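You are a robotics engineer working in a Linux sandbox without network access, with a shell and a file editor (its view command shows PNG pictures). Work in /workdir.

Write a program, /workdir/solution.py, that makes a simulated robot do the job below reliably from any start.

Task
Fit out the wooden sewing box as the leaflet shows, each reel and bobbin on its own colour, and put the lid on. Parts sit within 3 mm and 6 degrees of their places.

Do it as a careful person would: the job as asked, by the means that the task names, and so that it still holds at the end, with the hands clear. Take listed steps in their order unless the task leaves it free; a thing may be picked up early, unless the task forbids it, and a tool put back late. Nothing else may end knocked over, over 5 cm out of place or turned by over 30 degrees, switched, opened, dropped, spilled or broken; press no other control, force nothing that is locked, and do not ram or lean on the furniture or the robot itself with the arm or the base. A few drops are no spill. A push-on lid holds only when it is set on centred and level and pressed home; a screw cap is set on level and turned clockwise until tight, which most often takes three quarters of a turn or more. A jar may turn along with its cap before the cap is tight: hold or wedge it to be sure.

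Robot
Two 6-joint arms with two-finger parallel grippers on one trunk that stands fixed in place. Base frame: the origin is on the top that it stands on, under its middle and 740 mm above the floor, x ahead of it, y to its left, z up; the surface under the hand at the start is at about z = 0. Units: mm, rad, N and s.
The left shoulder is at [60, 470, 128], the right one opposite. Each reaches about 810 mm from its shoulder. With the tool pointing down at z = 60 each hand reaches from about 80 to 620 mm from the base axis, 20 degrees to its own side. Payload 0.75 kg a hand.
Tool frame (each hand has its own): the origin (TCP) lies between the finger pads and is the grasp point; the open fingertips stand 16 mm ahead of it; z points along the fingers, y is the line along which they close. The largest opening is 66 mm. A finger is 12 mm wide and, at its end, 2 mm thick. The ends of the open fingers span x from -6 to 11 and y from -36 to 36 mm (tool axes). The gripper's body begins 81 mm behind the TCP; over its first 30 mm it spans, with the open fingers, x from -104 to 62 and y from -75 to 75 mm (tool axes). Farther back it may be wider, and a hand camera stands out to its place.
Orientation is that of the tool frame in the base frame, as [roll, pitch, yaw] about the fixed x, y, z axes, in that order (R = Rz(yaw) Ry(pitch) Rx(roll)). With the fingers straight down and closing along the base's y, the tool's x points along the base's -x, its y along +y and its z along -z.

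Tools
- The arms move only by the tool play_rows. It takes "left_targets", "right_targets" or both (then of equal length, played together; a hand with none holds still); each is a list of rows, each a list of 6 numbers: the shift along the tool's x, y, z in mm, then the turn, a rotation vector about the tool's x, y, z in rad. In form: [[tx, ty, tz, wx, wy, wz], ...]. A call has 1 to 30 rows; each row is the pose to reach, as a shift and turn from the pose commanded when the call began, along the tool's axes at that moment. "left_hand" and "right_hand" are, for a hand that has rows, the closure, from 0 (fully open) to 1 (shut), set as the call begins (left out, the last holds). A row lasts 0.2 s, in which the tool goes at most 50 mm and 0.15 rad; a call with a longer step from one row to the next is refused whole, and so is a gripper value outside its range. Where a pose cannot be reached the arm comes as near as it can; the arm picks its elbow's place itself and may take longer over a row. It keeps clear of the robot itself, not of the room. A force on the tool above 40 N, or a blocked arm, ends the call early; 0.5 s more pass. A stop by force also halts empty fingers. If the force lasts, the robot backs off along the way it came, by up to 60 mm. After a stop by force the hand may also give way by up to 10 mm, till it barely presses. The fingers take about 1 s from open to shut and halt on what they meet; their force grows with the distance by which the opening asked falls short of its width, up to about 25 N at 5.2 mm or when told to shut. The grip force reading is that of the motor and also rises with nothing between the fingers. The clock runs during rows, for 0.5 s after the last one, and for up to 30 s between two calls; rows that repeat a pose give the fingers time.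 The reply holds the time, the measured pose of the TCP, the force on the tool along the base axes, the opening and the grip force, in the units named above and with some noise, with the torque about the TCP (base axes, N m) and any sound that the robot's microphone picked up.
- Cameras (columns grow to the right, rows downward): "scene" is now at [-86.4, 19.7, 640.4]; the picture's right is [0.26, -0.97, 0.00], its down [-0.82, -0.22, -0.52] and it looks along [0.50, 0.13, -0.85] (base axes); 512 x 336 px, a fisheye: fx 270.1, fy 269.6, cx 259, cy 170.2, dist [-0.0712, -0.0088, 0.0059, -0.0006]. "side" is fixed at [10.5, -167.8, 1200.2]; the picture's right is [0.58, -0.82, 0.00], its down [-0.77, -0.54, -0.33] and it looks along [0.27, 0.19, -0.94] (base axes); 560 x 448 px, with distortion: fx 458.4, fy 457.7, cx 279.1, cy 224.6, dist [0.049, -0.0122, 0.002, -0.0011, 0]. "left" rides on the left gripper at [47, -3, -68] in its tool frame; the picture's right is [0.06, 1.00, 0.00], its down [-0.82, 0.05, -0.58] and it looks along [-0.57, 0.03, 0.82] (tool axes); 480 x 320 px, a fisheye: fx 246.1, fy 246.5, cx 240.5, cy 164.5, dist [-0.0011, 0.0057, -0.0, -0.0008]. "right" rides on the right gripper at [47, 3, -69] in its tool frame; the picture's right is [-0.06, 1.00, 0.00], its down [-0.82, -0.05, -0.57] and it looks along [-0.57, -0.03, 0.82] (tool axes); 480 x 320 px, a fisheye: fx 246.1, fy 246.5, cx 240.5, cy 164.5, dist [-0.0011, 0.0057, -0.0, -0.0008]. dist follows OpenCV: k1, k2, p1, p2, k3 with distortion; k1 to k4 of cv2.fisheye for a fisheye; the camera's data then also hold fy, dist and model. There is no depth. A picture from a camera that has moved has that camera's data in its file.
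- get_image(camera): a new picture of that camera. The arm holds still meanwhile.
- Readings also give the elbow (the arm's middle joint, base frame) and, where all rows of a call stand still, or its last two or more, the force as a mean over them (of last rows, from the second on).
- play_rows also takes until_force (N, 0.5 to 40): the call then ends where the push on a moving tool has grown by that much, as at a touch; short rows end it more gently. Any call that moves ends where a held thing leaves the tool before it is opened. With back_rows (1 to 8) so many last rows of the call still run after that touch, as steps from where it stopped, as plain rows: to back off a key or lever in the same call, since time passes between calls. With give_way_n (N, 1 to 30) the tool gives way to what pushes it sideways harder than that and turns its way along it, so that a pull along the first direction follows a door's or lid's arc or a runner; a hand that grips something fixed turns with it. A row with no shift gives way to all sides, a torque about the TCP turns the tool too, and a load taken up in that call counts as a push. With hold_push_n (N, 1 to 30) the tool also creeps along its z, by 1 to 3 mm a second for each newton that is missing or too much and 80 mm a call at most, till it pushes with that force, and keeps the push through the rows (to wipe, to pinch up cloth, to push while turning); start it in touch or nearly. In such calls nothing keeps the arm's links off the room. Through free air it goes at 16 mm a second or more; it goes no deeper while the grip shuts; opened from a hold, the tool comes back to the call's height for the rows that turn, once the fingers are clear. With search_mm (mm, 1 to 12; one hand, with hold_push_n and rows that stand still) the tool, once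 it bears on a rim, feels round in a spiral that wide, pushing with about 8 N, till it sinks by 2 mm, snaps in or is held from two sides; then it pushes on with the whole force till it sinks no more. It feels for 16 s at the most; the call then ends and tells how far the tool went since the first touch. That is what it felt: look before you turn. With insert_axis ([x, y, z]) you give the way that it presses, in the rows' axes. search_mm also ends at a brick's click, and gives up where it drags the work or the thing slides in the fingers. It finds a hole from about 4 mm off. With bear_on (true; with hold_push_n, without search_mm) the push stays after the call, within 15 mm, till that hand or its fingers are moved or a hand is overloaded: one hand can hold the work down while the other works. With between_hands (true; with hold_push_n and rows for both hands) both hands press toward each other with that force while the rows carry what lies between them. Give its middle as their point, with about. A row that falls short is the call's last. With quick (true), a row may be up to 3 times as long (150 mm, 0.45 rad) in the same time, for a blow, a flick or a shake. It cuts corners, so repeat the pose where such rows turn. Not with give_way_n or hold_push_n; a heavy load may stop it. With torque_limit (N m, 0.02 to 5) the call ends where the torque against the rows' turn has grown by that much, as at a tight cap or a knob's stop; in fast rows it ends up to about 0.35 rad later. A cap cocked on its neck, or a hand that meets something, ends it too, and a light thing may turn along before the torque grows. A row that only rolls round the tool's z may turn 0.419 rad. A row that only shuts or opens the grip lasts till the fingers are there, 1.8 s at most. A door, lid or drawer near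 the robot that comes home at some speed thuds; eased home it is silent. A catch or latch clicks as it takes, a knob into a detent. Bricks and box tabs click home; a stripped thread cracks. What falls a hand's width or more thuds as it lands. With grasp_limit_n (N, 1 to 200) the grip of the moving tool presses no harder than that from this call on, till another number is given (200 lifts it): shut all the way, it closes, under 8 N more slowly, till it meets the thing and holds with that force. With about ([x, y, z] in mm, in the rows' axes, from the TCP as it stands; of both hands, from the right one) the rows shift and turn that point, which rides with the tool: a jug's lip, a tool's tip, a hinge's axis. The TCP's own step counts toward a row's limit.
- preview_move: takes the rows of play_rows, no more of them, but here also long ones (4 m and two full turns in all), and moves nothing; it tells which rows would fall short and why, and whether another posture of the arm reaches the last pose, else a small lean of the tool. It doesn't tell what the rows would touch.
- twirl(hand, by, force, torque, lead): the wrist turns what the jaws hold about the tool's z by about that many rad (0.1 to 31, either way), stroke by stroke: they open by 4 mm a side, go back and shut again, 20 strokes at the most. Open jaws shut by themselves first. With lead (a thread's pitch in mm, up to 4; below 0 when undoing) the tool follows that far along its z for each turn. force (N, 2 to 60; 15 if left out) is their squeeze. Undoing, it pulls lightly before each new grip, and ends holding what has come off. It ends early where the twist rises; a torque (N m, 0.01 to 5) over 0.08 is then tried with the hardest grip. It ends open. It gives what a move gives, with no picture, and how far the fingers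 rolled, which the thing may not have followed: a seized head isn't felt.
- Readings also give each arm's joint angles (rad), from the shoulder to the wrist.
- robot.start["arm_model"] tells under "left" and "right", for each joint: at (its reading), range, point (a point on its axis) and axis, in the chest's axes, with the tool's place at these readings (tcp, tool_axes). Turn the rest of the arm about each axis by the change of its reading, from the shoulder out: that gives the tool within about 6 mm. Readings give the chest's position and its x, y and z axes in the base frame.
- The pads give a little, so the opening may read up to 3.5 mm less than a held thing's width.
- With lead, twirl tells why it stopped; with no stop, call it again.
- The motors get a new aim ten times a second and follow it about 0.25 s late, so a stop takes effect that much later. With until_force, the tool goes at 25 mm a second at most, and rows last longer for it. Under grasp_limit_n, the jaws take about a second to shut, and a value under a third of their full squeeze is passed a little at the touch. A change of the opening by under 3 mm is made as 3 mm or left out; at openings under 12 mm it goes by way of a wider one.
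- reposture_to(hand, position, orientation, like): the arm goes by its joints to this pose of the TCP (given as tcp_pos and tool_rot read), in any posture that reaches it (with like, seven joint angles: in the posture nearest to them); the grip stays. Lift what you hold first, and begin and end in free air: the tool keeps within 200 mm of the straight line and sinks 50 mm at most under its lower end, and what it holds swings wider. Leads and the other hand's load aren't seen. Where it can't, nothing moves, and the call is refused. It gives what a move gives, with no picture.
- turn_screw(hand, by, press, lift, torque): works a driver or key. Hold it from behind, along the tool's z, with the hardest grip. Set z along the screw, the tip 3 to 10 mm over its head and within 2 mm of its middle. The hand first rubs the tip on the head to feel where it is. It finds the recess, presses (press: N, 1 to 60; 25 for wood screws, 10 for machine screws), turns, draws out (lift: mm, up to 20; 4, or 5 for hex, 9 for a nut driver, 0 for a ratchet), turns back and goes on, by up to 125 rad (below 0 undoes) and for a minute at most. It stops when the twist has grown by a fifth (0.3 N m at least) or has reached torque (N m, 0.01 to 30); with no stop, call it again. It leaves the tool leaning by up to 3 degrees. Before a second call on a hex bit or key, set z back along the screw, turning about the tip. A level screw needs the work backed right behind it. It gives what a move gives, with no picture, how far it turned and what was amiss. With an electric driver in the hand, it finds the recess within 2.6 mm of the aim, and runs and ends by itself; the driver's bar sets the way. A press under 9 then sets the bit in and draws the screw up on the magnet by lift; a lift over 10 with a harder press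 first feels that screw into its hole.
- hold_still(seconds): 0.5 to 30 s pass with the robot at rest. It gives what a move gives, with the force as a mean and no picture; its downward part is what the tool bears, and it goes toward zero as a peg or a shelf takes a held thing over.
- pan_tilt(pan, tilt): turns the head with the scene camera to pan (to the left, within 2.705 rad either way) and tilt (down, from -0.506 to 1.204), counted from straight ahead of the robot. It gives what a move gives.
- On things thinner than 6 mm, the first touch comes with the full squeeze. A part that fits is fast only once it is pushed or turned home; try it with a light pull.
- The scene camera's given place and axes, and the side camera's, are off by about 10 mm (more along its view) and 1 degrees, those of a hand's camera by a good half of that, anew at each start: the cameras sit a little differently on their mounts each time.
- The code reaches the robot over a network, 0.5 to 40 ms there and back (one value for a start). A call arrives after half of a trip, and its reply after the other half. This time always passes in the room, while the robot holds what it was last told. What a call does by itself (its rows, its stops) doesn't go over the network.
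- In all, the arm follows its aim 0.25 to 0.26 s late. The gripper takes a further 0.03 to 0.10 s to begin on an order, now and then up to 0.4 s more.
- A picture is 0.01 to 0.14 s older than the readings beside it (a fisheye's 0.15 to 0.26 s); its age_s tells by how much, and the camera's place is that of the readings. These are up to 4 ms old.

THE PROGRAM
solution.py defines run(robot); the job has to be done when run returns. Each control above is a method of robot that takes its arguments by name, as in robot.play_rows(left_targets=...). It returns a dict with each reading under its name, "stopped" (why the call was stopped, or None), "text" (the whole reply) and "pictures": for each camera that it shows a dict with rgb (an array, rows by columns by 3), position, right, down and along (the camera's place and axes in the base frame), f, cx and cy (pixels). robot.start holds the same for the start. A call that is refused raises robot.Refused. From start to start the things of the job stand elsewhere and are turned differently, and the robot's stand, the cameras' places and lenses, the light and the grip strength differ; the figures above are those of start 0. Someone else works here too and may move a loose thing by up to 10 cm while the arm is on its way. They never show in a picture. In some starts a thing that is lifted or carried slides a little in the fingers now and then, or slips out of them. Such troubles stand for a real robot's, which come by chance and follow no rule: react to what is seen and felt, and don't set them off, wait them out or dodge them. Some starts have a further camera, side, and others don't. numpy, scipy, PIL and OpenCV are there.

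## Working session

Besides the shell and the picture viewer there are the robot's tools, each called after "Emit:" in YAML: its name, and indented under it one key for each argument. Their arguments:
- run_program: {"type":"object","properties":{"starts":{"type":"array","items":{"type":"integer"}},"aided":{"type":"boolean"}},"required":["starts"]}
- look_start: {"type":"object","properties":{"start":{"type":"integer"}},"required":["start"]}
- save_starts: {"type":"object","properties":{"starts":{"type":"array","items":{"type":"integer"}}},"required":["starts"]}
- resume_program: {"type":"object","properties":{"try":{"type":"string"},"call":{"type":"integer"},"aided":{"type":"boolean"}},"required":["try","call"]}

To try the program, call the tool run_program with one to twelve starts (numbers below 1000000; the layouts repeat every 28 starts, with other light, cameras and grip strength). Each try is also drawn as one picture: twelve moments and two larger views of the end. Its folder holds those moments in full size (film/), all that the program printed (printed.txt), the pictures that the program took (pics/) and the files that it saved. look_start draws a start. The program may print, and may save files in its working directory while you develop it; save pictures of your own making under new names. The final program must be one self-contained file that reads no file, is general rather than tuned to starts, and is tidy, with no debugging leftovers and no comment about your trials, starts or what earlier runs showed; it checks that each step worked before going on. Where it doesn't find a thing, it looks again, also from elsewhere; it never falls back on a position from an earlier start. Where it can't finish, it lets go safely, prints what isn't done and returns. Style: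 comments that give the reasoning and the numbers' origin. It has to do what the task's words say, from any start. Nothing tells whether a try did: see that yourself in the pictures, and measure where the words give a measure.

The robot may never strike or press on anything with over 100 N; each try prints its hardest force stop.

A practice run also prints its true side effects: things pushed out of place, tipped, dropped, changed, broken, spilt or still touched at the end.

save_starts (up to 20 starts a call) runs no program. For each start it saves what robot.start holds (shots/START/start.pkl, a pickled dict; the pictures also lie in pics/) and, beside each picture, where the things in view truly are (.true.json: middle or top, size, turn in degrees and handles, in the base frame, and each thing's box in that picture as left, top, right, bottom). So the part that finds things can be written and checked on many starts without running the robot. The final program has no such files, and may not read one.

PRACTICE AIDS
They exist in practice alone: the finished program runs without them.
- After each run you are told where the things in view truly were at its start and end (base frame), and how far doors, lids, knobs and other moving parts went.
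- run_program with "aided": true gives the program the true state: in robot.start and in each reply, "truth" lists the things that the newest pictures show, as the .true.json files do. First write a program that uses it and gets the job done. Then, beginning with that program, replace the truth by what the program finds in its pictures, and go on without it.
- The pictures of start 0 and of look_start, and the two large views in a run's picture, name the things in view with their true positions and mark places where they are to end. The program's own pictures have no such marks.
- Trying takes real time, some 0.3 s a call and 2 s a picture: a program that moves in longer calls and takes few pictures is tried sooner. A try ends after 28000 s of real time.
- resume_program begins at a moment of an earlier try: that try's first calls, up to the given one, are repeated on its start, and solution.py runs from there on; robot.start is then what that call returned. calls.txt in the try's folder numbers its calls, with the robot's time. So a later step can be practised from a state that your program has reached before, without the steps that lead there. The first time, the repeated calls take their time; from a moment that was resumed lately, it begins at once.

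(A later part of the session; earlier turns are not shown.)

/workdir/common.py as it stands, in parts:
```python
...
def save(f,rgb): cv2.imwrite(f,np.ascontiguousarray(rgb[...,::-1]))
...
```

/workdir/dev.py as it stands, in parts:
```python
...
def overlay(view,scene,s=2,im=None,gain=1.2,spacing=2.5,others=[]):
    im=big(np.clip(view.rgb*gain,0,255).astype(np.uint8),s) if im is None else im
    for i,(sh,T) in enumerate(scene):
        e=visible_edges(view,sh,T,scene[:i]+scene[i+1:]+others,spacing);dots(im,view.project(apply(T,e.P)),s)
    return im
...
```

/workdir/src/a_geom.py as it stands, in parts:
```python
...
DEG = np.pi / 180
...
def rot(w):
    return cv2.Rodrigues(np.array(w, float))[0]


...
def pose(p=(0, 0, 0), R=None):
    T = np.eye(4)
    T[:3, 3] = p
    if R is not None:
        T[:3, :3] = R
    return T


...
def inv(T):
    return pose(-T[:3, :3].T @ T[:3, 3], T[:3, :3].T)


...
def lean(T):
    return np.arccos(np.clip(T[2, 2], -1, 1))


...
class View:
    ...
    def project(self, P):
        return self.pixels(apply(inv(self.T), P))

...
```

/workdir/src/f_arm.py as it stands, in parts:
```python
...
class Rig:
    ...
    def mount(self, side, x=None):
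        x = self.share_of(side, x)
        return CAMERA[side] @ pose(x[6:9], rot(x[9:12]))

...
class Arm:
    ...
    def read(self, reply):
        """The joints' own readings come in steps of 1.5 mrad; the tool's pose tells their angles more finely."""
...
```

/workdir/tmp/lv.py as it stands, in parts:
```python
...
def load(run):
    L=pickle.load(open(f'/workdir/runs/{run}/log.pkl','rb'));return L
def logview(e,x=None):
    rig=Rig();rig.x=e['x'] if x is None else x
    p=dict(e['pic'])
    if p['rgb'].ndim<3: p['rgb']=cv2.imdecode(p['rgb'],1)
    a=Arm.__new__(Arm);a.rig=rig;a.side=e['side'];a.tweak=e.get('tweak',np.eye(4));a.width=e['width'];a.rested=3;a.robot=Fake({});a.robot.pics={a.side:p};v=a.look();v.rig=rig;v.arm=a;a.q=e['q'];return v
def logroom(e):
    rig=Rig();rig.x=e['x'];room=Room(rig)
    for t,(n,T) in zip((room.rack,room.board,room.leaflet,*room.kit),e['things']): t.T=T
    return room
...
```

View /workdir/runs/019_start20/film.png

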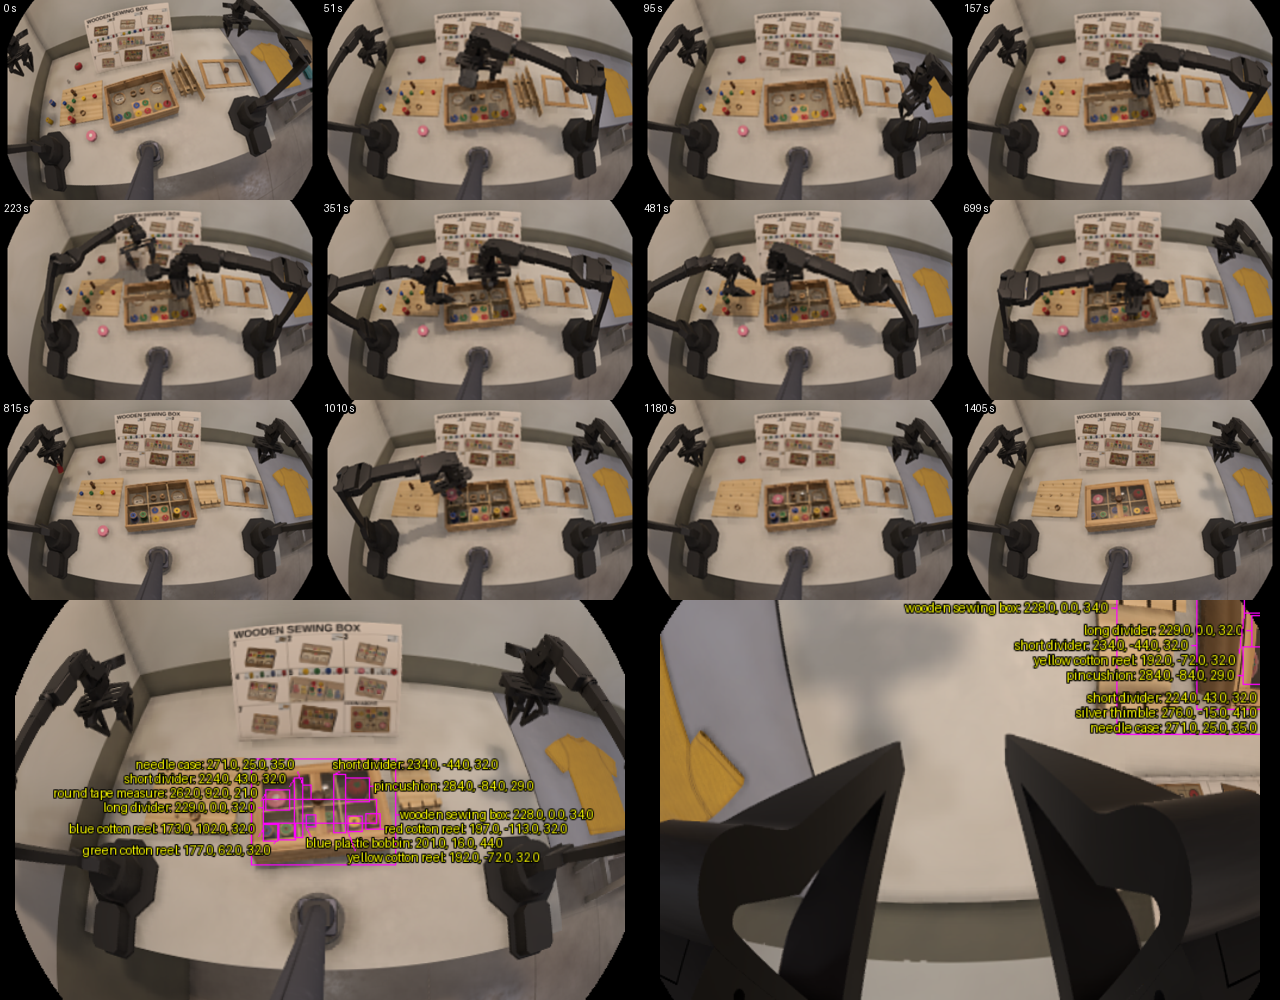

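```bash
cd /workdir && ls runs/019_start20 runs/019_start20/film | head -40; cat tmp/lv.py; cat py; grep -n "def find_wall" -A32 src/g_match.py
```

```text
runs/019_start20:
calls.txt
film
film.png
log.pkl
notes.txt
pics
printed.txt
solution.py

runs/019_start20/film:
00_0s.png
01_51s.png
02_95s.png
03_157s.png
04_223s.png
05_351s.png
06_481s.png
07_699s.png
08_815s.png
09_1010s.png
10_1180s.png
11_1405s.png
from dev import *
def load(run):
    L=pickle.load(open(f'/workdir/runs/{run}/log.pkl','rb'));return L
def logview(e,x=None):
    rig=Rig();rig.x=e['x'] if x is None else x
    p=dict(e['pic'])
    if p['rgb'].ndim<3: p['rgb']=cv2.imdecode(p['rgb'],1)
    a=Arm.__new__(Arm);a.rig=rig;a.side=e['side'];a.tweak=e.get('tweak',np.eye(4));a.width=e['width'];a.rested=3;a.robot=Fake({});a.robot.pics={a.side:p};v=a.look();v.rig=rig;v.arm=a;a.q=e['q'];return v
def logroom(e):
    rig=Rig();rig.x=e['x'];room=Room(rig)
    for t,(n,T) in zip((room.rack,room.board,room.leaflet,*room.kit),e['things']): t.T=T
    return room
def crop(v,scene,p,h=56,s=3,sp=2,others=[]):
    im=overlay(v,scene,s,spacing=sp,others=others);uv=(v.project(np.array(p,float))+.5)*s
    return cv2.getRectSubPix(im,(2*h*s,2*h*s),tuple(map(float,uv)))[::-1,::-1]
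#!/bin/bash
cd /workdir; PYTHONPATH=$PYTHONPATH:/workdir OMP_NUM_THREADS=1 OPENBLAS_NUM_THREADS=1 exec python "$@"
139:def find_wall(view, axis, scene):
140-    """Where the bright table ends at a dark wall, ahead (axis 0) or to the left (axis 1); or None."""
141-    across, along = np.arange(480.0, 900, 3), np.arange(-500.0 if axis == 0 else 0, 700, 10)
142-    P = np.zeros((len(along), len(across), 3))
143-    P[..., axis], P[..., 1 - axis] = across, along[:, None]
144-    uv = view.project(P)
145-    light, shown = np.log(view.sample(uv).sum(2) + 30), view.sees(uv)
146-    shown &= (cast(scene, view.T[:3, 3], unit(P.reshape(-1, 3) - view.T[:3, 3]))[2] < 0).reshape(shown.shape)
147-    both = shown[:, :-6] & shown[:, 6:]
148-    fall = (np.clip(light[:, :-6] - light[:, 6:], -0.4, 0.4) * both).sum(0) / np.maximum(both.sum(0), 20)
149-    fall = np.convolve(fall, np.ones(5) / 5, "same")
150-    return across[fall.argmax() + 3] if fall.max() > 0.15 else None
151-
152-
```

View /workdir/runs/019_start9/film.png

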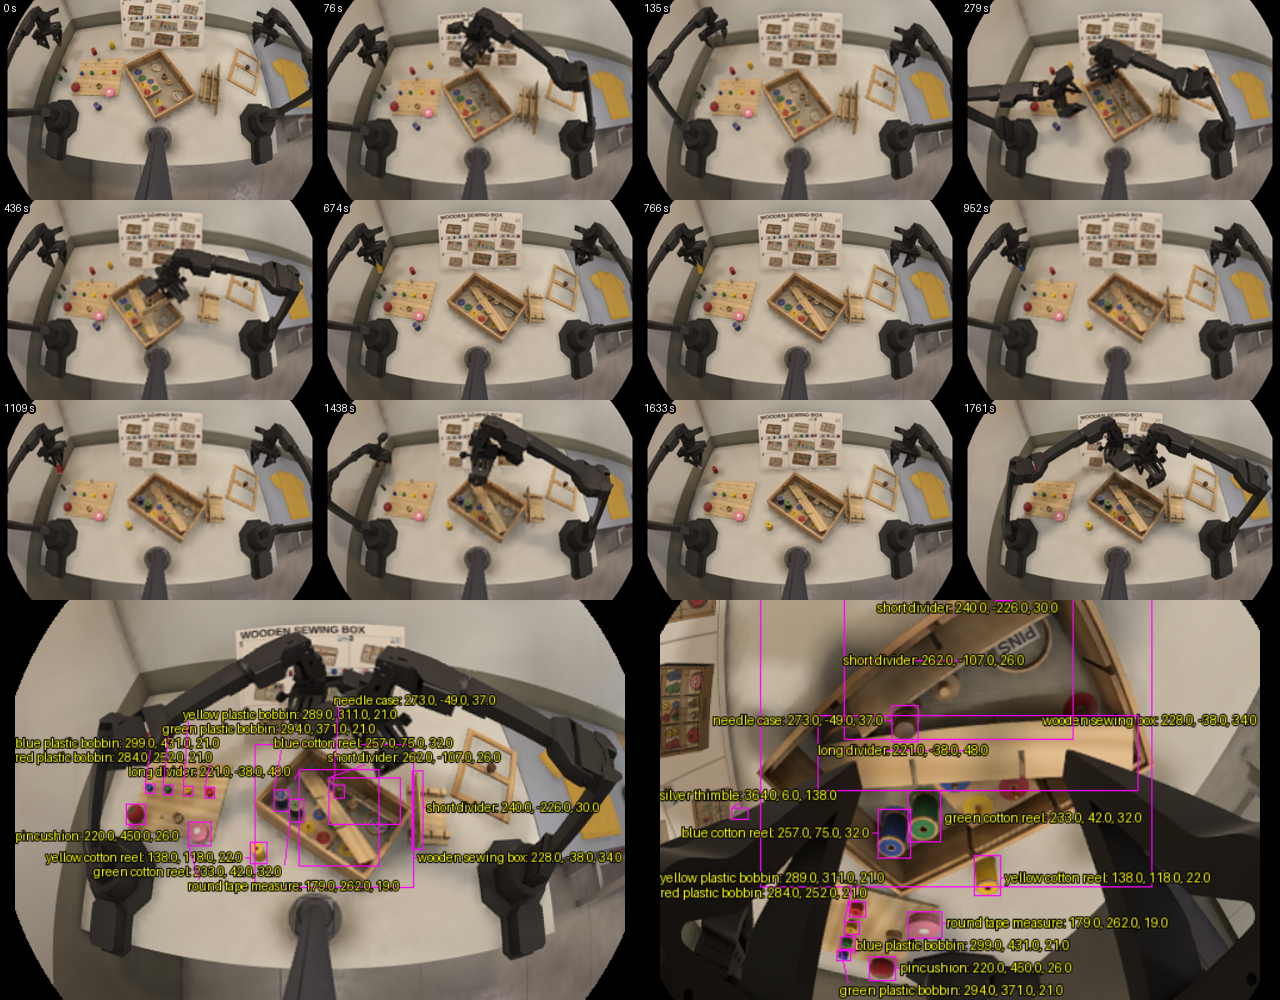

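```bash
cd /workdir && awk '$1>=161 && $1<=180' runs/019_start9/notes.txt | cut -c1-200; echo; awk '$1>=276 && $1<=296' runs/019_start20/notes.txt | cut -c1-200 | grep -v load; echo;  awk '$1>=213 && $1<=229' runs/019_start0/notes.txt | cut -c1-200 | grep -v load
```

```text
162 load 98 0.31 0.33 [-0.1  0.2 -0.   0.  -0.  -0. ] w 3.00
162 off [ 5.  -1.1 25.2] [-0.3 -2.  -0.6] [(814, (0.59)), (943, (0.78))] [ 0.2 -3.  13.1]
162 TROUBLE the arm was held back
162 spin inf inf
162 TROUBLE there is no room for the hand as it holds the short divider
162 spin inf inf
162 TROUBLE there is no room for the hand as it holds the short divider
162 spin 0.00 0.00
163 load 104 0.18 0.37 [-0.4 -0.1 -5.8 -0.   0.4  0. ] w 3.70
164 == short divider right seat 3.08 [ 260. -120.    0.] 0.00
165 refit short divider 85 0.13 [ 2.2 -7.7 -0.6]
165 rack 0.70
166 large rack 40 1.00 0.67 189 0.83 [-10.3 -18.9]
166 large rack 40 1.00 0.36 236 0.31 [-3.2 44.2]
166 TROUBLE the short divider is not to be found
166 == short divider right seat 1.77 [ 239.3 -227.1    8. ] 0.00
167 refit short divider 33 1.00 [-0.3  0.6 -0. ]
167 TROUBLE stopped in row 6 (right hand): the force on the tool passed its limit at 47 N (the readings are from after the stop); the commanded pose is now the measured one
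167 == short divider right seat 1.77 [ 238.9 -226.5    8. ] 0.00
168 refit short divider 68 1.00 [-0.1  0.3  0.1]
168 TROUBLE stopped in row 6 (right hand): the force on the tool passed its limit at 59 N (the readings are from after the stop); the commanded pose is now the measured one
168 == short divider right seat 1.77 [ 238.9 -226.2    8.1] 0.00
169 refit short divider 68 1.00 [-0.2 -0.1  0.2]
169 TROUBLE stopped in row 6 (right hand): the force on the tool passed its limit at 51 N (the readings are from after the stop); the commanded pose is now the measured one
169 == short divider right seat 1.77 [ 238.7 -226.3    8.3] 0.00
170 refit short divider 68 0.99 [-0.4 -0.4  0.2]
170 TROUBLE stopped in row 6 (right hand): the force on the tool passed its limit at 56 N (the readings are from after the stop); the commanded pose is now the measured one
170 == short divider right seat 1.77 [ 238.3 -226.6    8.5] 0.00
171 refit short divider 33 1.00 [-0.5  0.1  0.1]
171 TROUBLE stopped in row 6 (right hand): the force on the tool passed its limit at 48 N (the readings are from after the stop); the commanded pose is now the measured one
171 == yellow reel left seat 2.81 [479.9 259.6   0. ] 0.03
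172 refit yellow reel 203 0.76 [ 0.7 -2.8 -1.6]
173 refit yellow reel 279 0.70 [ 0.3 -0.4 -0. ]
173 grasp [0.5 0.4 0.1] 27.20
174 load 264 0.67 0.67 [-1.4 -0.   0.2 -0.  -0.   0. ] w 27.20
174 spin 1.34 1.34
175 load 262 0.54 0.56 [ 0.1  0.  -0.3 -0.  -0.   0. ] w 27.20
175 arrive []
175 box 0.73
176 calibrate right (1784, (0.64), 1)
177 calibrate right (1812, (0.67), 2)
177 calibrate right None
177 spin 2.49 2.29
177 TROUBLE stopped in row 23 (left hand): the force on the tool passed its limit at 59 N (the readings are from after the stop) (hand on the other arm); the commanded pose is now the measured one
177 spin 0.13 0.13
178 load 265 0.62 0.63 [ 0.1 -0.1 -0.3  0.  -0.  -0. ] w 27.20
179 check yellow reel 0.85 0.70
179 == yellow reel left seat 3.84 [140.6 118.3   0.2] 0.00
180 refit yellow reel 208 0.78 [0.4 0.2 0.5]

276 sits tape measure 175 0.66 2.05 1.31
276 == needle case left seat 0.16 [342.2 330.5   8. ] 0.00
277 refit needle case 75 0.40 [-1.6  4.5  0.5]
278 refit needle case 115 0.78 [-2.9  3.3 -0.6]
278 grasp [-0.5  0.1  0.4] 16.50
279 spin 0.16 0.16
280 arrive [(582, (0.78))]
281 off [ 2.2  0.4 23.1] [-0.5 -5.6 -0. ] [(448, (0.72))] [ 1.1 -1.   2.3]
282 off [ 2.   0.4 17. ] [ -0.5 -13.5  -0.1] [(434, (0.71))] [-3.9  8.2 11.2]
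283 off [ 3.9  0.1 22.7] [ 1.  -4.9  0.2] [(347, (0.76))] [ 4.3 -8.5  0.1]
284 off [-1.9  1.3 15.6] [ 1.  -4.6 -0.3] [(353, (0.71))] [-1.   2.7  4.8]
285 off [-2.4  0.5 15.2] [ 0.3 -1.3 -0.1] [(329, (0.68))] [ 3.2 -6.6  3.2]
286 off [ 4.8 -0.2 24.1] [-1.  -7.   0.3] [(338, (0.82))] [ 4.7 -8.5 -0.9]
287 off [-0.1  2.  15.5] [-0.8 -7.4 -0. ] [(327, (0.75))] [-3.2  5.5  2.5]
288 off [-1.5  0.6 13.7] [-0.4  1.1  0.1] [(191, (0.79))] [-0.1 -3.6  7.2]
289 off [ 1.5 -1.8 23.2] [ 0.3 -0.5  0.3] [(240, (0.77))] [ 1.4 -1.2 -3.6]
290 off [ 0.7 -0.1 14.5] [ 0.3 -1.2  0.1] [(184, (0.77))] [-1.9  4.3  4.2]
291 off [-8.6 -0.6 13.7] [-0.3  1.4  0. ] [(206, (0.74))] [-0.7 -1.7 16.8]
292 off [ 5.7 -1.7 28.2] [ 0.4 -1.3 -0. ] [(244, (0.78))] [ 2.5 -4.  -2.5]
293 off [-0.1  0.9 17.6] [ 0.7 -2.  -0.4] [(210, (0.76))] [-3.9  7.   1.4]
294 off [-0.6  0.3 22.2] [ 0.  -0.4 -0.1] [(217, (0.73))] [ 5.5 -7.1 -0.7]
295 off [ 0.6  1.7 16.6] [ 0.4 -0.5 -0.1] [(196, (0.76))] [ 0.6  3.7 11.4]
295 TROUBLE the needle case would not go in
295 spin 0.00 0.00

213 sits red bobbin 64 0.61 1.21 1.12
213 == tape measure right seat 9.99 [472.4 -42.2   0.6] 0.02
214 large rack 40 0.98 0.77 191 0.91 [ 0.3 -3.4]
214 large rack 40 0.98 0.77 191 0.91 [ 0.3 -3.4]
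214 refit tape measure 198 0.91 [-1.5  4.4  2.4]
215 refit tape measure 208 0.77 [-0.5 -0.3 -1. ]
215 grasp [-0.9 -0.4 -5.2] 47.50
216 spin 24.06 24.06
217 arrive [(642, (0.83))]
218 off [-0.   0.3 12.5] [0.2 0.2 0.1] [(326, (0.8))] [1.  3.4 3.9]
219 off [ 1.   2.1 13.3] [ 0.2 -0.1 -0.5] [(325, (0.8))] [ -7.5 -17.5  10. ]
220 off [ 0.5  0.3 10.9] [ 0.  -0.3 -0.1] [(308, (0.79))] [ 5.9  8.3 -0.4]
221 off [ 0.9  2.1 13.4] [ 0.2 -0.4  0.2] [(333, (0.82))] [-3.8 -8.8 12.8]
222 off [-0.4  2.2 13.6] [0.  0.2 0.2] [(344, (0.78))] [ -6.2 -12.6   2.2]
223 off [ 5.4 -2.1  9.1] [-0.6  0.5 -0.4] [(226, (0.84))] [ -7.2 -13.9   6.9]
224 off [ 1.3 -2.5  7.8] [-0.4 -0.2 -0.1] [(255, (0.79))] [ 7.3 13.7 -0.6]
225 off [-3.  -2.9  8.9] [-0.9 -0.   0. ] [(305, (0.76))] [ -6.9 -14.3   5.7]
226 off [ 2.  -0.5 12.4] [ 0.1  0.3 -0. ] [(296, (0.83))] [ 4.7  9.1 -0.9]
227 off [ 1.8  0.6 11.6] [0.2 0.  0.1] [(297, (0.83))] [ -4.9 -10.2  11.2]
228 off [ 1.5  0.3 11.9] [-0.2 -0.1 -0.2] [(303, (0.82))] [ -4.9 -11.1   0. ]
229 off [ 0.4  0.7 12.2] [-0.5 -0.9 -0.9] [(318, (0.81))] [ -2.6 -17.7  10. ]
229 TROUBLE the tape measure would not go in
229 spin 4.49 4.49
```

```bash
cd /workdir && cat > tmp/n1.py <<'E'
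exec(open('tmp/lv.py').read())
L=load(sys.argv[1])['log'];ims=[]
for i in map(int,sys.argv[2:]):
    e=L[i-1];n=L[i];v=logview(dict(e,tweak=n['tweak']),n['x']);room=logroom(n);th=[t for t in room.kit if t.name==(e['held'] or n['held'] or e['tag'])][0]
    tool=v.T@inv(v.rig.mount(e['side']));T=tool@n['hold']
    print(i,e['q'].round(2).tolist(),round(lean(tool@pose(R=rot((np.pi,0,0))))/DEG))
    im=overlay(v,[(th.shape,T)],3,spacing=3);uv=(v.project(T[:3,3])+.5)*3
    ims.append(cv2.getRectSubPix(im,(480,480),tuple(map(float,uv)))[::-1,::-1])
while len(ims)%3: ims.append(ims[0]*0)
save(np.vstack([np.hstack(ims[i:i+3]) for i in range(0,len(ims),3)]),'tmp/o.png')
E
grep -n "def save" -A3 dev.py; grep -n "def overlay" -A3 dev.py; ./py tmp/n1.py 019_start20 279 281 282 285 288 291
```

```text
17:def overlay(view,scene,s=2,im=None,gain=1.2,spacing=2.5,others=[]):
18-    im=big(np.clip(view.rgb*gain,0,255).astype(np.uint8),s) if im is None else im
19-    for i,(sh,T) in enumerate(scene):
20-        e=visible_edges(view,sh,T,scene[:i]+scene[i+1:]+others,spacing);dots(im,view.project(apply(T,e.P)),s)
279 [-0.45, -0.1, 2.02, 0.01, 1.22, 0.02] 0
281 [-1.14, 0.53, 1.28, 0.02, 1.33, 0.27] 1
282 [-1.14, 0.55, 1.26, 0.02, 1.33, 0.27] 1
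285 [-1.09, 0.36, 1.6, -0.11, 0.91, 0.38] 16
288 [-1.06, 0.29, 1.77, -0.26, 0.69, 0.53] 26
291 [-1.06, 0.3, 1.75, -0.27, 0.69, 0.54] 26Traceback (most recent call last):
  File "/workdir/tmp/n1.py", line 10, in <module>
    save(np.vstack([np.hstack(ims[i:i+3]) for i in range(0,len(ims),3)]),'tmp/o.png')
    ~~~~^^^^^^^^^^^^^^^^^^^^^^^^^^^^^^^^^^^^^^^^^^^^^^^^^^^^^^^^^^^^^^^^^^^^^^^^^^^^^
  File "/workdir/common.py", line 25, in save
    def save(f,rgb): cv2.imwrite(f,np.ascontiguousarray(rgb[...,::-1]))
                                                        ~~~^^^^^^^^^^
TypeError: string indices must be integers, not 'tuple'
```

```bash
cd /workdir && sed -i "s/^save(np.vstack(\(.*\)),'tmp\/o.png')/save('tmp\/o.png',np.vstack(\1))/" tmp/n1.py && ./py tmp/n1.py 019_start20 279 281 282 285 288 291 >/dev/null
```

```text
(no output)
```

View /workdir/tmp/o.png

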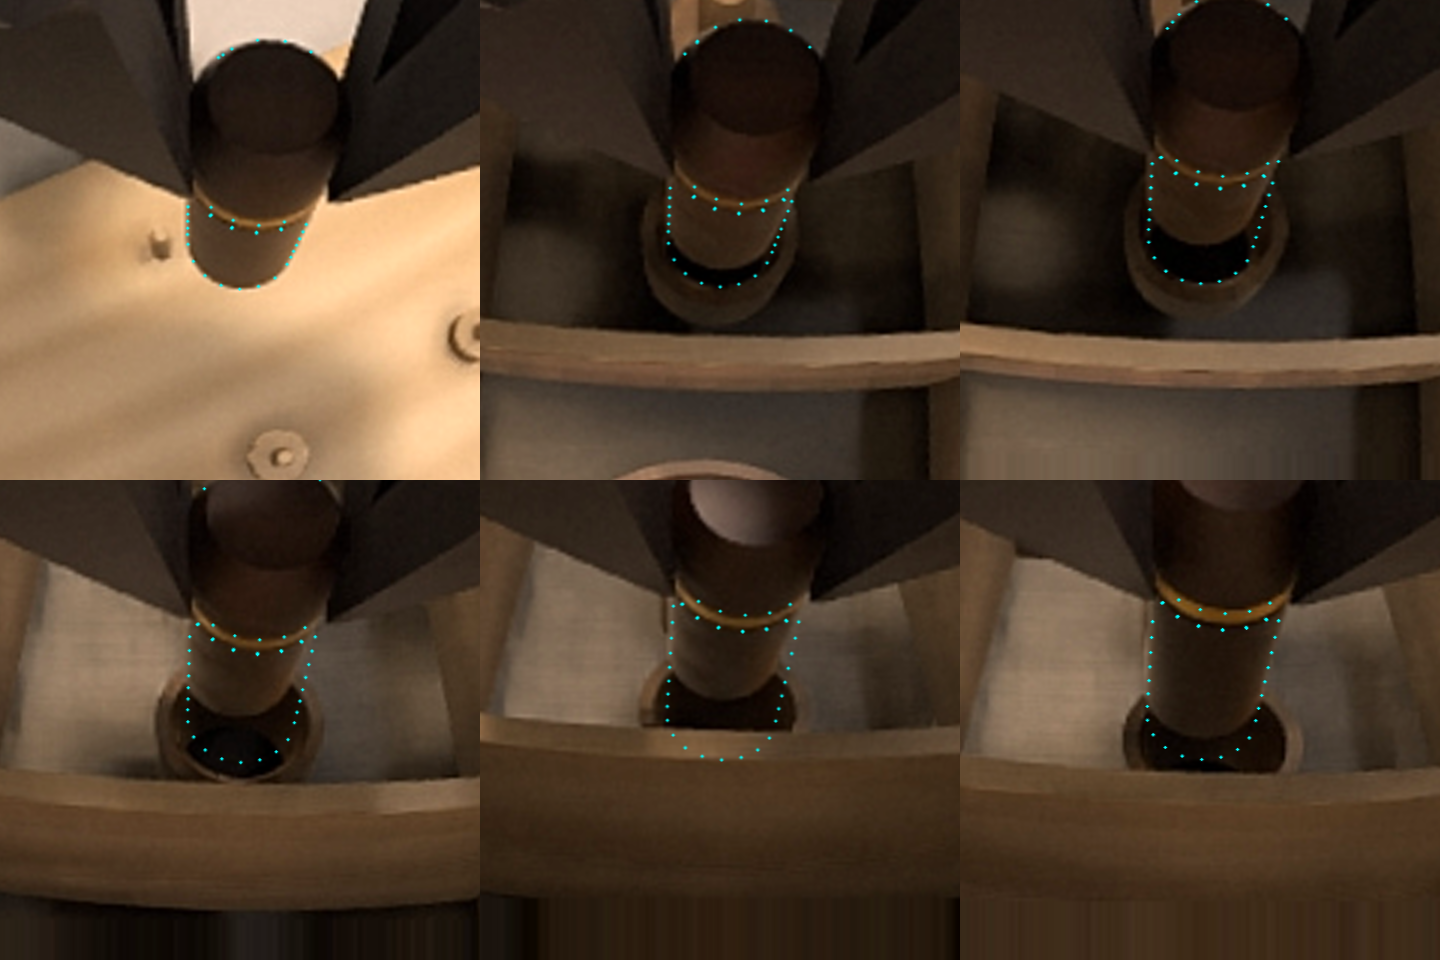

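```bash
cd /workdir && cat src/c_fit.py && sed -n '/^def cast/,$p' src/b_shape.py
```

```text
# ----------------------------------------------------------------------------------------------
# Fitting a shape's edges to a picture
# ----------------------------------------------------------------------------------------------
# Brightness and two colour differences of log RGB. Shadows change only the first, so it counts less.
OPPONENT = np.array([[0.2, 0.2, 0.2], [0.9, -0.9, 0.0], [0.45, 0.45, -0.9]]).T


def tone(rgb):
    return np.log(np.asarray(rgb, np.float32) + 12) @ OPPONENT


class Edges:
    """Points P with tangents D on a thing's edges, and the change of tone expected across each.

    A shiny thing mirrors what is round it, so that any clear change will do for its edges."""

    def __init__(self, view, P, D, change, shiny=False):
        self.view, self.P, self.D, self.change, self.shiny = view, P, D, change, shiny

    def __len__(self):
        return len(self.P)

    def where(self, T):
        uv = self.view.project(apply(T, self.P))
        along = unit(self.view.project(apply(T, self.P + 0.1 * self.D)) - uv)
        return uv, along, along[:, ::-1] * (1, -1)

    def profiles(self, T, reach):
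        """Every half pixel across each edge: how fast the picture changes, and how well that suits."""
        uv, along, across = self.where(T)
        s = np.arange(-reach - 1.0, reach + 1.1, 0.5)
        line = uv[:, None] + across[:, None] * s[None, :, None]
        rgb = sum(self.view.sample(line + k * along[:, None]) for k in (-1.0, 0.0, 1.0)) / 3
        slope = rgb[:, 2:] - rgb[:, :-2]
        change = (slope / (rgb[:, 1:-1] + 12)) @ OPPONENT
        likeness = (unit(change) * unit(self.change)[:, None]).sum(2)
        # The edge lies where the plain values change fastest; the logarithm's peak is off to the dark side.
        strength = norm((slope / (rgb.mean(1, keepdims=True) + 12)) @ OPPONENT, axis=2)
        clear = np.minimum(1, norm(change, axis=2) / (0.1 * norm(self.change, axis=1) + 1e-6)[:, None])
        good = np.clip((likeness - 0.3) / 0.5, 0, 1) * clear
        if self.shiny:
            # Less the slope of its surroundings (2.5 px), a soft shadow leaves nothing.
            change = np.float32(change[..., 0])
            strength = np.abs(change - cv2.GaussianBlur(change, (0, 1), 5, sigmaY=0.01)) * 2
            good = np.clip(strength / 0.015 - 0.4, 0, 1)
        return s[1:-1], strength, good * self.view.sees(line[:, 1:-1])

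    def measure(self, T, reach):
        """For each edge the normal of the plane through the camera in which it is seen, and a weight."""
        s, strength, good = self.profiles(T, reach)
        inner = strength[:, 1:-1]
        peak = (inner >= strength[:, :-2]) & (inner > strength[:, 2:])
        score = peak * good[:, 1:-1] * np.sqrt(inner) * np.exp(-0.5 * (s[1:-1] / reach) ** 2)
        k, i, found = score.argmax(1) + 1, np.arange(len(self)), score.max(1) > 0
        a, b, c = strength[i, k - 1], strength[i, k], strength[i, k + 1]
        offset = s[k] + 0.25 * (a - c) / np.minimum(a - 2 * b + c, -1e-9) * found
        uv, along, across = self.where(T)
        uv = uv + across * offset[:, None]
        plane = unit(np.cross(self.view.rays(uv), self.view.rays(uv + along)))
        return plane @ self.view.T[:3, :3].T, found * good[i, k] ** 2

    def misfit(self, T, plane):
        """The edges' distances from their planes in pixels, and how a step of T changes them."""
        P = apply(T, self.P)
        ray = P - self.view.T[:3, 3]
        plane = plane * (self.view.f / norm(ray, axis=1))[:, None]
        return (plane * ray).sum(1), np.c_[plane, np.cross(P - T[:3, 3], plane)]

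    def slid(self, T, reach, turns=(0.0,)):
        """T after the slide and turn across the picture, within reach pixels, that suits the edges best."""
        uv, _, across = self.where(T)
        s, strength, good = self.profiles(T, 1.5 * reach)
        good = cv2.GaussianBlur((good * np.minimum(strength / 0.1, 1)).astype(np.float32), (0, 1), 2.5, sigmaY=0.01)
        grid = np.arange(-reach, reach + 0.1, 1.5)
        slides, best = np.stack(np.meshgrid(grid, grid), -1).reshape(-1, 2), (-1, None)
        for turn in turns:
            swing = turn * (uv - uv.mean(0))[:, ::-1] * (1, -1)
            k = np.round((slides @ across.T + (swing * across).sum(1) - s[0]) * 2).astype(int)
            score = good[np.arange(len(uv)), np.clip(k, 0, len(s) - 1)].mean(1)
            best = max(best, (score.max(), swing + slides[score.argmax()]), key=lambda b: b[0])
        R = Rotation.align_vectors(self.view.rays(uv + best[1]), self.view.rays(uv))[0].as_matrix()
        return self.view.T @ pose(R=R) @ inv(self.view.T) @ T


def visible_edges(view, shape, T, others=(), spacing=2.5):
    """The edges of a shape at T that the view should show clearly, with the others in the way."""
    eye, to_camera = view.T[:3, 3], inv(view.T) @ T
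    P, D = shape.edges(apply(inv(T), eye), spacing)
    Q = apply(to_camera, P)
    uv = view.pixels(Q)
    along = view.pixels(apply(to_camera, P + 0.1 * D)) - uv
    # An edge seen nearly end on (under 0.2 of its full size) has no clear direction.
    keep = view.sees(uv, 3) & (norm(along, axis=1) > 0.02 * view.f / norm(Q, axis=1))
    P, D, Q, uv, across = P[keep], D[keep], Q[keep], uv[keep], unit(along[keep])[:, ::-1] * (1, -1)
    scene = [(shape, T), *others]
    keep = cast(scene, eye, unit(Q) @ view.T[:3, :3].T)[0] > norm(Q, axis=1) - 0.7
    P, D, uv, across = P[keep], D[keep], uv[keep], across[keep]
    sides = np.vstack([uv + k * across for k in (-1.6, -0.4, 0.4, 1.6)])
    _, colour, which = cast(scene, eye, view.rays(sides) @ view.T[:3, :3].T)
    colour, own = tone(colour).reshape(4, -1, 3), (which.reshape(4, -1)[1:3] == 0).any(0)
    change = colour[2] - colour[1]
    # Another edge within 1.6 px would pull this one aside; a change under 0.1 is lost in the grain.
    crowding = norm(colour[0] - colour[1], axis=1) + norm(colour[3] - colour[2], axis=1)
    keep = own & (norm(change, axis=1) > 0.1) & (crowding < 0.6 * norm(change, axis=1))
    if shape.shiny:
        keep |= np.not_equal(*(which.reshape(4, -1)[1:3] == 0))
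    keep &= view.sees(uv + 3 * across) & view.sees(uv - 3 * across)
    return Edges(view, P[keep], D[keep], change[keep], shape.shiny)


class Fit:
    """The pose T at which a thing's edges suit the pictures best.

    edges_at(T) lists the Edges in each picture, prior is the information (6 x 6) that the first
    guess carries, and each reach is one round that seeks the edges within so many pixels.
    The result holds the pictures' own information, the number of edges and the share that was met."""

    def __init__(self, edges_at, guess, prior, reaches=(6, 3, 2), begin=None):
        self.T, self.info, self.count, self.share = guess if begin is None else begin, np.zeros((6, 6)), 0, 0.0
        for reach in reaches:
            seen = [(e, *e.measure(self.T, reach)) for e in edges_at(self.T) if len(e)]
            if not seen:
                self.info, self.count, self.share = np.zeros((6, 6)), 0, 0.0
                return
            good = np.concatenate([w for _, _, w in seen])
            for _ in range(5):
                r, J = (np.concatenate(a) for a in zip(*(e.misfit(self.T, plane) for e, plane, _ in seen)))
                # Cauchy weights. Neighbours share their errors, so each edge counts as good to 1 px only.
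                w = good / (1 + (4 * r / reach) ** 2)
                self.info = J.T * w @ J
                pull = J.T @ (w * r) + prior @ gap(self.T, guess)
                self.T = step(self.T, -np.linalg.solve(self.info + prior, pull))
            self.count, self.share = len(r), np.mean((good > 0.3) & (np.abs(r) < 1))


def information(shift, turn):
    """The information of a pose known to so many mm and rad (one number each, or one for each axis)."""
    return np.diag(1 / np.r_[np.ones(3) * shift, np.ones(3) * turn] ** 2)


def cast(scene, eye, d):
    """Distance, shaded colour and index (-1: the table) of what rays meet in [(shape, pose), ...]."""
    best = np.where(d[:, 2] < -1e-3, -eye[2] / np.minimum(d[:, 2], -1e-3), 1e4)
    colour, which = np.tile(np.array(TABLE, float), (len(d), 1)), np.full(len(d), -1)
    for i, (shape, T) in enumerate(scene):
        middle, radius = shape.ball()
        to_middle = apply(T, middle) - eye
        near = np.flatnonzero(to_middle @ to_middle - (d @ to_middle) ** 2 < radius ** 2)
        if len(near):
            t, look, normal = shape.cast(apply(inv(T), eye), d[near] @ T[:3, :3])
            hit = t < best[near]
            facing_up = np.clip(normal[hit] @ T[2, :3], 0, 1)[:, None]
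            colour[near[hit]] = look[hit, :3] * (look[hit, 3:] + (1 - look[hit, 3:]) * facing_up)
            best[near[hit]], which[near[hit]] = t[hit], i
    return best, colour, which
```

```bash
cd /workdir && awk '$1>=359' runs/019_start0/notes.txt | cut -c1-200; echo; awk '$1>=344' runs/019_start20/notes.txt | cut -c1-200; awk '$1>=254 && $1<=272' runs/019_start0/notes.txt | cut -c1-200
```

```text
359 sits yellow bobbin 71 0.49 1.21 1.62
359 sits green bobbin 53 0.77 0.44 0.33
359 sits blue bobbin 77 0.81 0.77 1.84
359 sits red bobbin 66 0.71 0.89 0.88
359 sits tape measure 182 0.80 0.58 1.01
359 sits needle case 75 0.40 2.55 3.91
359 sits needle case 68 0.97 0.93 1.02
359 sits thimble 96 0.96 1.58 2.83
359 sits pincushion 208 0.72 1.71 0.81
359 == lid right seat 0.86 [ 357.3 -400.7    0. ] 0.00
360 large lid 40 0.62 0.63 267 0.94 [0.4 0.6]
360 refit lid 436 0.94 [-0. -0.  0.]
361 refit lid 375 0.93 [ 0.  -0.5  0.3]
361 grasp [-0.3  0.6 -0.3] 27.00
362 load 321 0.89 0.90 [-0.   0.   0.2  0.  -0.  -0. ] w 27.00
362 spin 0.22 0.22
363 load 278 0.60 0.61 [-0.1  0.1  0.1  0.   0.   0. ] w 27.00
366 load 725 0.66 0.67 [-0.2 -0.   0.1 -0.  -0.  -0. ] w 27.00
366 arrive [(409, (0.6))]
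366 box 0.86
367 calibrate left (1130, (0.69), 0)
368 calibrate left (1099, (0.84), 2)
369 calibrate left (1164, (0.79), 1)
369 spin 0.23 0.23
369 TROUBLE there is no clear way for the right arm
369 spin 0.23 0.23
369 TROUBLE there is no clear way for the right arm
369 spin 0.23 0.23
369 TROUBLE there is no clear way for the right arm
369 spin 0.23 0.23
369 TROUBLE there is no clear way for the right arm
369 spin 0.26 0.26
370 load 299 0.72 0.73 [ 0.1  0.  -0.1 -0.  -0.  -0. ] w 27.00
371 large lid 40 0.64 0.41 249 0.27 [ 1.5 12.6]
371 large lid 125 0.64 0.39 258 0.19 [-4.3 16.7]
371 == lid right seat 1.04 [ 140. -160.    0.] 0.00
372 large lid 40 0.64 0.44 265 0.27 [ 1.9 13. ]
372 large lid 125 0.64 0.43 257 0.38 [2.9 5.8]
372 refit lid 376 0.49 [-0.4  3.5  1.4]
373 refit lid 366 0.36 [ 2.1 -1.5  0.6]
373 grasp [1.7 0.2 3. ] 25.10
374 load 299 0.14 0.22 [-1.2 -0.2 -0.3 -0.   0.  -0. ] w 25.10
374 TROUBLE the lid has slipped

344 sits pincushion 213 0.75 3.81 6.71
344 == lid right seat 0.86 [ 312.9 -447.     0. ] 0.00
345 large lid 40 0.62 0.64 249 0.91 [-0.7 -0.4]
345 refit lid 403 0.91 [0.  0.  0.1]
346 refit lid 361 0.79 [-0.2  0.8  0.1]
346 grasp [ 0.3  0.6 -0.1] 27.10
347 load 298 0.90 0.91 [-0.   0.3  0.1 -0.  -0.  -0. ] w 27.10
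347 spin 0.14 0.14
348 load 243 0.76 0.76 [-0.   0.1 -0.  -0.  -0.  -0. ] w 27.10
351 load 659 0.73 0.73 [-0.1  0.1 -0.1  0.   0.  -0. ] w 27.10
351 arrive [(390, (0.59)), (330, (0.69))]
353 load 641 0.76 0.76 [ 0.2  0.1 -0.1 -0.  -0.  -0. ] w 27.10
353 off [ 0.9 -1.   9.5] [-0.2  0.   0.1] [(181, (0.67)), (228, (0.75))] [-1.   1.1  1.6]
355 load 635 0.77 0.77 [-0.  -0.1  0.1  0.   0.   0. ] w 27.10
355 off [ 0.9 -0.   7.9] [-0.2  0.2  0.1] [(173, (0.75)), (248, (0.74))] [-3.2 -6.8 -4. ]
357 load 634 0.76 0.76 [-0.1  0.1 -0.1  0.  -0.  -0. ] w 27.10
357 off [1.4 0.7 6.5] [ 0.4 -0.4 -0.1] [(169, (0.7)), (246, (0.76))] [2.9 8.3 9.1]
359 load 545 0.78 0.78 [-0.2 -0.2  0.1 -0.  -0.   0. ] w 27.10
359 off [-0.3  0.8  2.5] [0.8 0.2 0. ] [(178, (0.66)), (277, (0.83))] [ 0.5 -0.6  1.2]
361 load 514 0.76 0.77 [ 0.3 -0.3  0.   0.   0.  -0. ] w 27.10
361 off [-0.1  1.1  0.7] [ 0.  -0.1  0. ] [(176, (0.66)), (279, (0.83))] [ 0.5 -1.   7.1]
363 load 514 0.76 0.76 [-0.   0.  -0.1 -0.   0.  -0. ] w 27.10
363 off [-0.3  1.  -0. ] [-0. -0.  0.] [(210, (0.7)), (298, (0.87))] [ 0.4 -0.5 13.9]
364 sits lid 194 0.70 1.17 0.13
254 check pincushion 0.81 0.90
254 study thimble [0.6 0.7 0.5] 0.02 [297.7 553.7   0.3]
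254 == thimble left seat 6.94 [298.2 553.7   0.3] 0.00
255 check pincushion 0.86 0.90
255 refit thimble 93 0.78 [-0.7  0.  -0.9]
256 refit thimble 79 0.89 [0.3 0.1 3.7]
256 grasp [ 0.7 -0.2  0.3] 16.70
257 load 48 0.88 0.90 [-0.3 -0.4  2.1  0.  -0.   0. ] w 16.70
257 spin 0.83 0.83
258 load 48 0.75 0.90 [ 3.2 -0.5 -5.8 -0.   0.  -0. ] w 16.70
258 arrive [(654, (0.77))]
259 load 44 0.86 0.97 [ 0.1  0.  -0.  -0.   0.  -0. ] w 16.70
259 off [-1.4  0.1 21.9] [ 0.3  0.2 -0.1] [(489, (0.7))] [ 0.7 -2.7  3. ]
260 load 44 0.80 0.89 [-0.2 -0.  -0.   0.  -0.   0. ] w 16.70
260 off [-1.3 -1.4  7.4] [ 1.1  0.5 -0.3] [(406, (0.7))] [-4.2  8.4  0.4]
261 load 44 0.95 0.92 [-0.2  0.1 -0.1 -0.  -0.  -0. ] w 16.70
261 off [-0.7 -0.9  6.8] [-0.6 -0.   0.1] [(402, (0.68))] [ 4.5 -9.7  3. ]
262 load 44 0.86 0.96 [-0.3  0.1 -0.   0.  -0.   0. ] w 16.70
262 off [-0.2  0.7 11.6] [ 0.1 -0.1 -0.1] [(405, (0.7))] [-0.1  1.1 -4.3]
263 load 44 0.93 0.95 [-0.3  0.2  0.  -0.  -0.  -0. ] w 16.70
263 off [ 0.6 -0.1  6.9] [ 0.6  0.2 -0.1] [(393, (0.73))] [-2.   6.8  7.1]
264 load 46 0.89 0.96 [-0.3  0.2  0.   0.  -0.   0. ] w 16.70
264 off [0.2 0.5 9.1] [ 0.2  0.2 -0.2] [(393, (0.71))] [ 5.1 -9.7 -1.6]
265 load 45 0.89 0.84 [-0.3  0.1  0.   0.  -0.   0. ] w 16.70
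265 off [0.7 0.7 7.1] [-0.2  0.9  0.5] [(390, (0.72))] [-4.4  6.8 11.2]
266 load 44 0.86 0.98 [-0.2  0.  -0.   0.  -0.   0. ] w 16.70
266 off [-0.2  0.7 10.4] [ 0.4  0.1 -0.1] [(405, (0.71))] [-0.4  0.6 -3.4]
267 load 43 0.70 0.93 [ 0.7  0.4  0.7 -0.   0.1 -0. ] w 16.50
267 off [-1.7 -0.6  8.7] [ 0.6  3.6 -0.1] [(416, (0.7))] [-0.6  5.4 12.1]
268 load 35 0.60 1.00 [ 3.1  0.4 -0.6 -0.   0.1 -0. ] w 16.50
268 off [-3.4 -0.6 12. ] [ 1.8  7.6 -0.9] [(422, (0.71))] [  5.2 -10.2  -0.5]
269 load 38 0.89 0.81 [-0.2 -0.3  0.   0.   0.   0. ] w 16.50
269 off [ 1.9 -1.8  9.9] [1.3 7.7 0.3] [None] [-0.5  1.  15.3]
270 load 38 0.74 0.85 [-0.3 -0.2 -0.1  0.   0.   0. ] w 16.50
270 off [ 0.1 -0.7 11.3] [-0.4 -0.3 -0.5] [None] [  6.  -14.7  -1.8]
271 load 40 0.57 0.84 [-2.4 -0.5  3.5  0.   0.1  0. ] w 16.50
271 off [0.7 0.2 4.1] [-0.8  4.1  0.2] [None] [ 0.8  0.5 12.5]
271 TROUBLE the thimble would not go in
271 spin 1.93 1.93
272 load 37 0.54 0.90 [-3.9  0.7  5.5 -0.  -0.  -0. ] w 16.50
```

```bash
cd /workdir; grep -h "^cpu" runs/019*/printed.txt; wc -l runs/019*/calls.txt; sed -n 1,200p src/a_geom.py | grep -n "^def \|^class \|^[A-Z]"; cat dev.py | head -16; ls tmp/*.py | wc -l; grep -ln "next_move" tmp/*.py
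```

```text
cpu 108 pictures 374
cpu 86 pictures 272
cpu 115 pictures 364
cpu 144 pictures 422
  1319 runs/019_start0/calls.txt
   983 runs/019_start12/calls.txt
  1225 runs/019_start20/calls.txt
  1528 runs/019_start9/calls.txt
  5055 total
12:UP = np.array([0.0, 0.0, 1.0])
13:DEG = np.pi / 180
17:def unit(v):
21:def wrap(angle, period=2 * np.pi):
25:def rot(w):
29:def rotvec(R):
33:def pose(p=(0, 0, 0), R=None):
41:def flat_pose(x, y, z=0.0, yaw=0.0):
45:def inv(T):
49:def apply(T, P):
53:def step(T, d):
58:def gap(A, B):
63:def shifted(T, v):
67:def raised(T, dz):
71:def heading(T):
75:def lean(T):
79:def skew(v):
83:class View:
import glob,sys,time
VERB=[0]
def note(*a):
    if VERB[0]: print(*["%.2f"%x if isinstance(x,(float,np.floating)) else x for x in a])
sys.path.insert(0,'/workdir')
for _f in sorted(glob.glob('/workdir/src/[a-y]_*.py')): exec(compile(open(_f).read(),_f,'exec'))
import pickle,json
from common import start,truth,save,tile,big
np.set_printoptions(suppress=True,linewidth=170,precision=2)
def render(view,scene,sub=1):
    r,c=np.mgrid[:view.h*sub,:view.w*sub];uv=(np.stack([c,r],-1).reshape(-1,2)+.5)/sub-.5
    out=[cast(scene,view.T[:3,3],view.rays(u)@view.T[:3,:3].T)[1] for u in np.array_split(uv,10*sub*sub)]
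    return np.clip(np.vstack(out),0,255).reshape(view.h*sub,view.w*sub,3).astype(np.uint8)
def dots(im,uv,s,col=(0,255,255),r=1):
    for u in uv: cv2.circle(im,tuple(np.round(((u+.5)*s-.5)*8).astype(int).tolist()),r*8,col,-1,cv2.LINE_AA,3)
    return im
61
tmp/pl1.py
```

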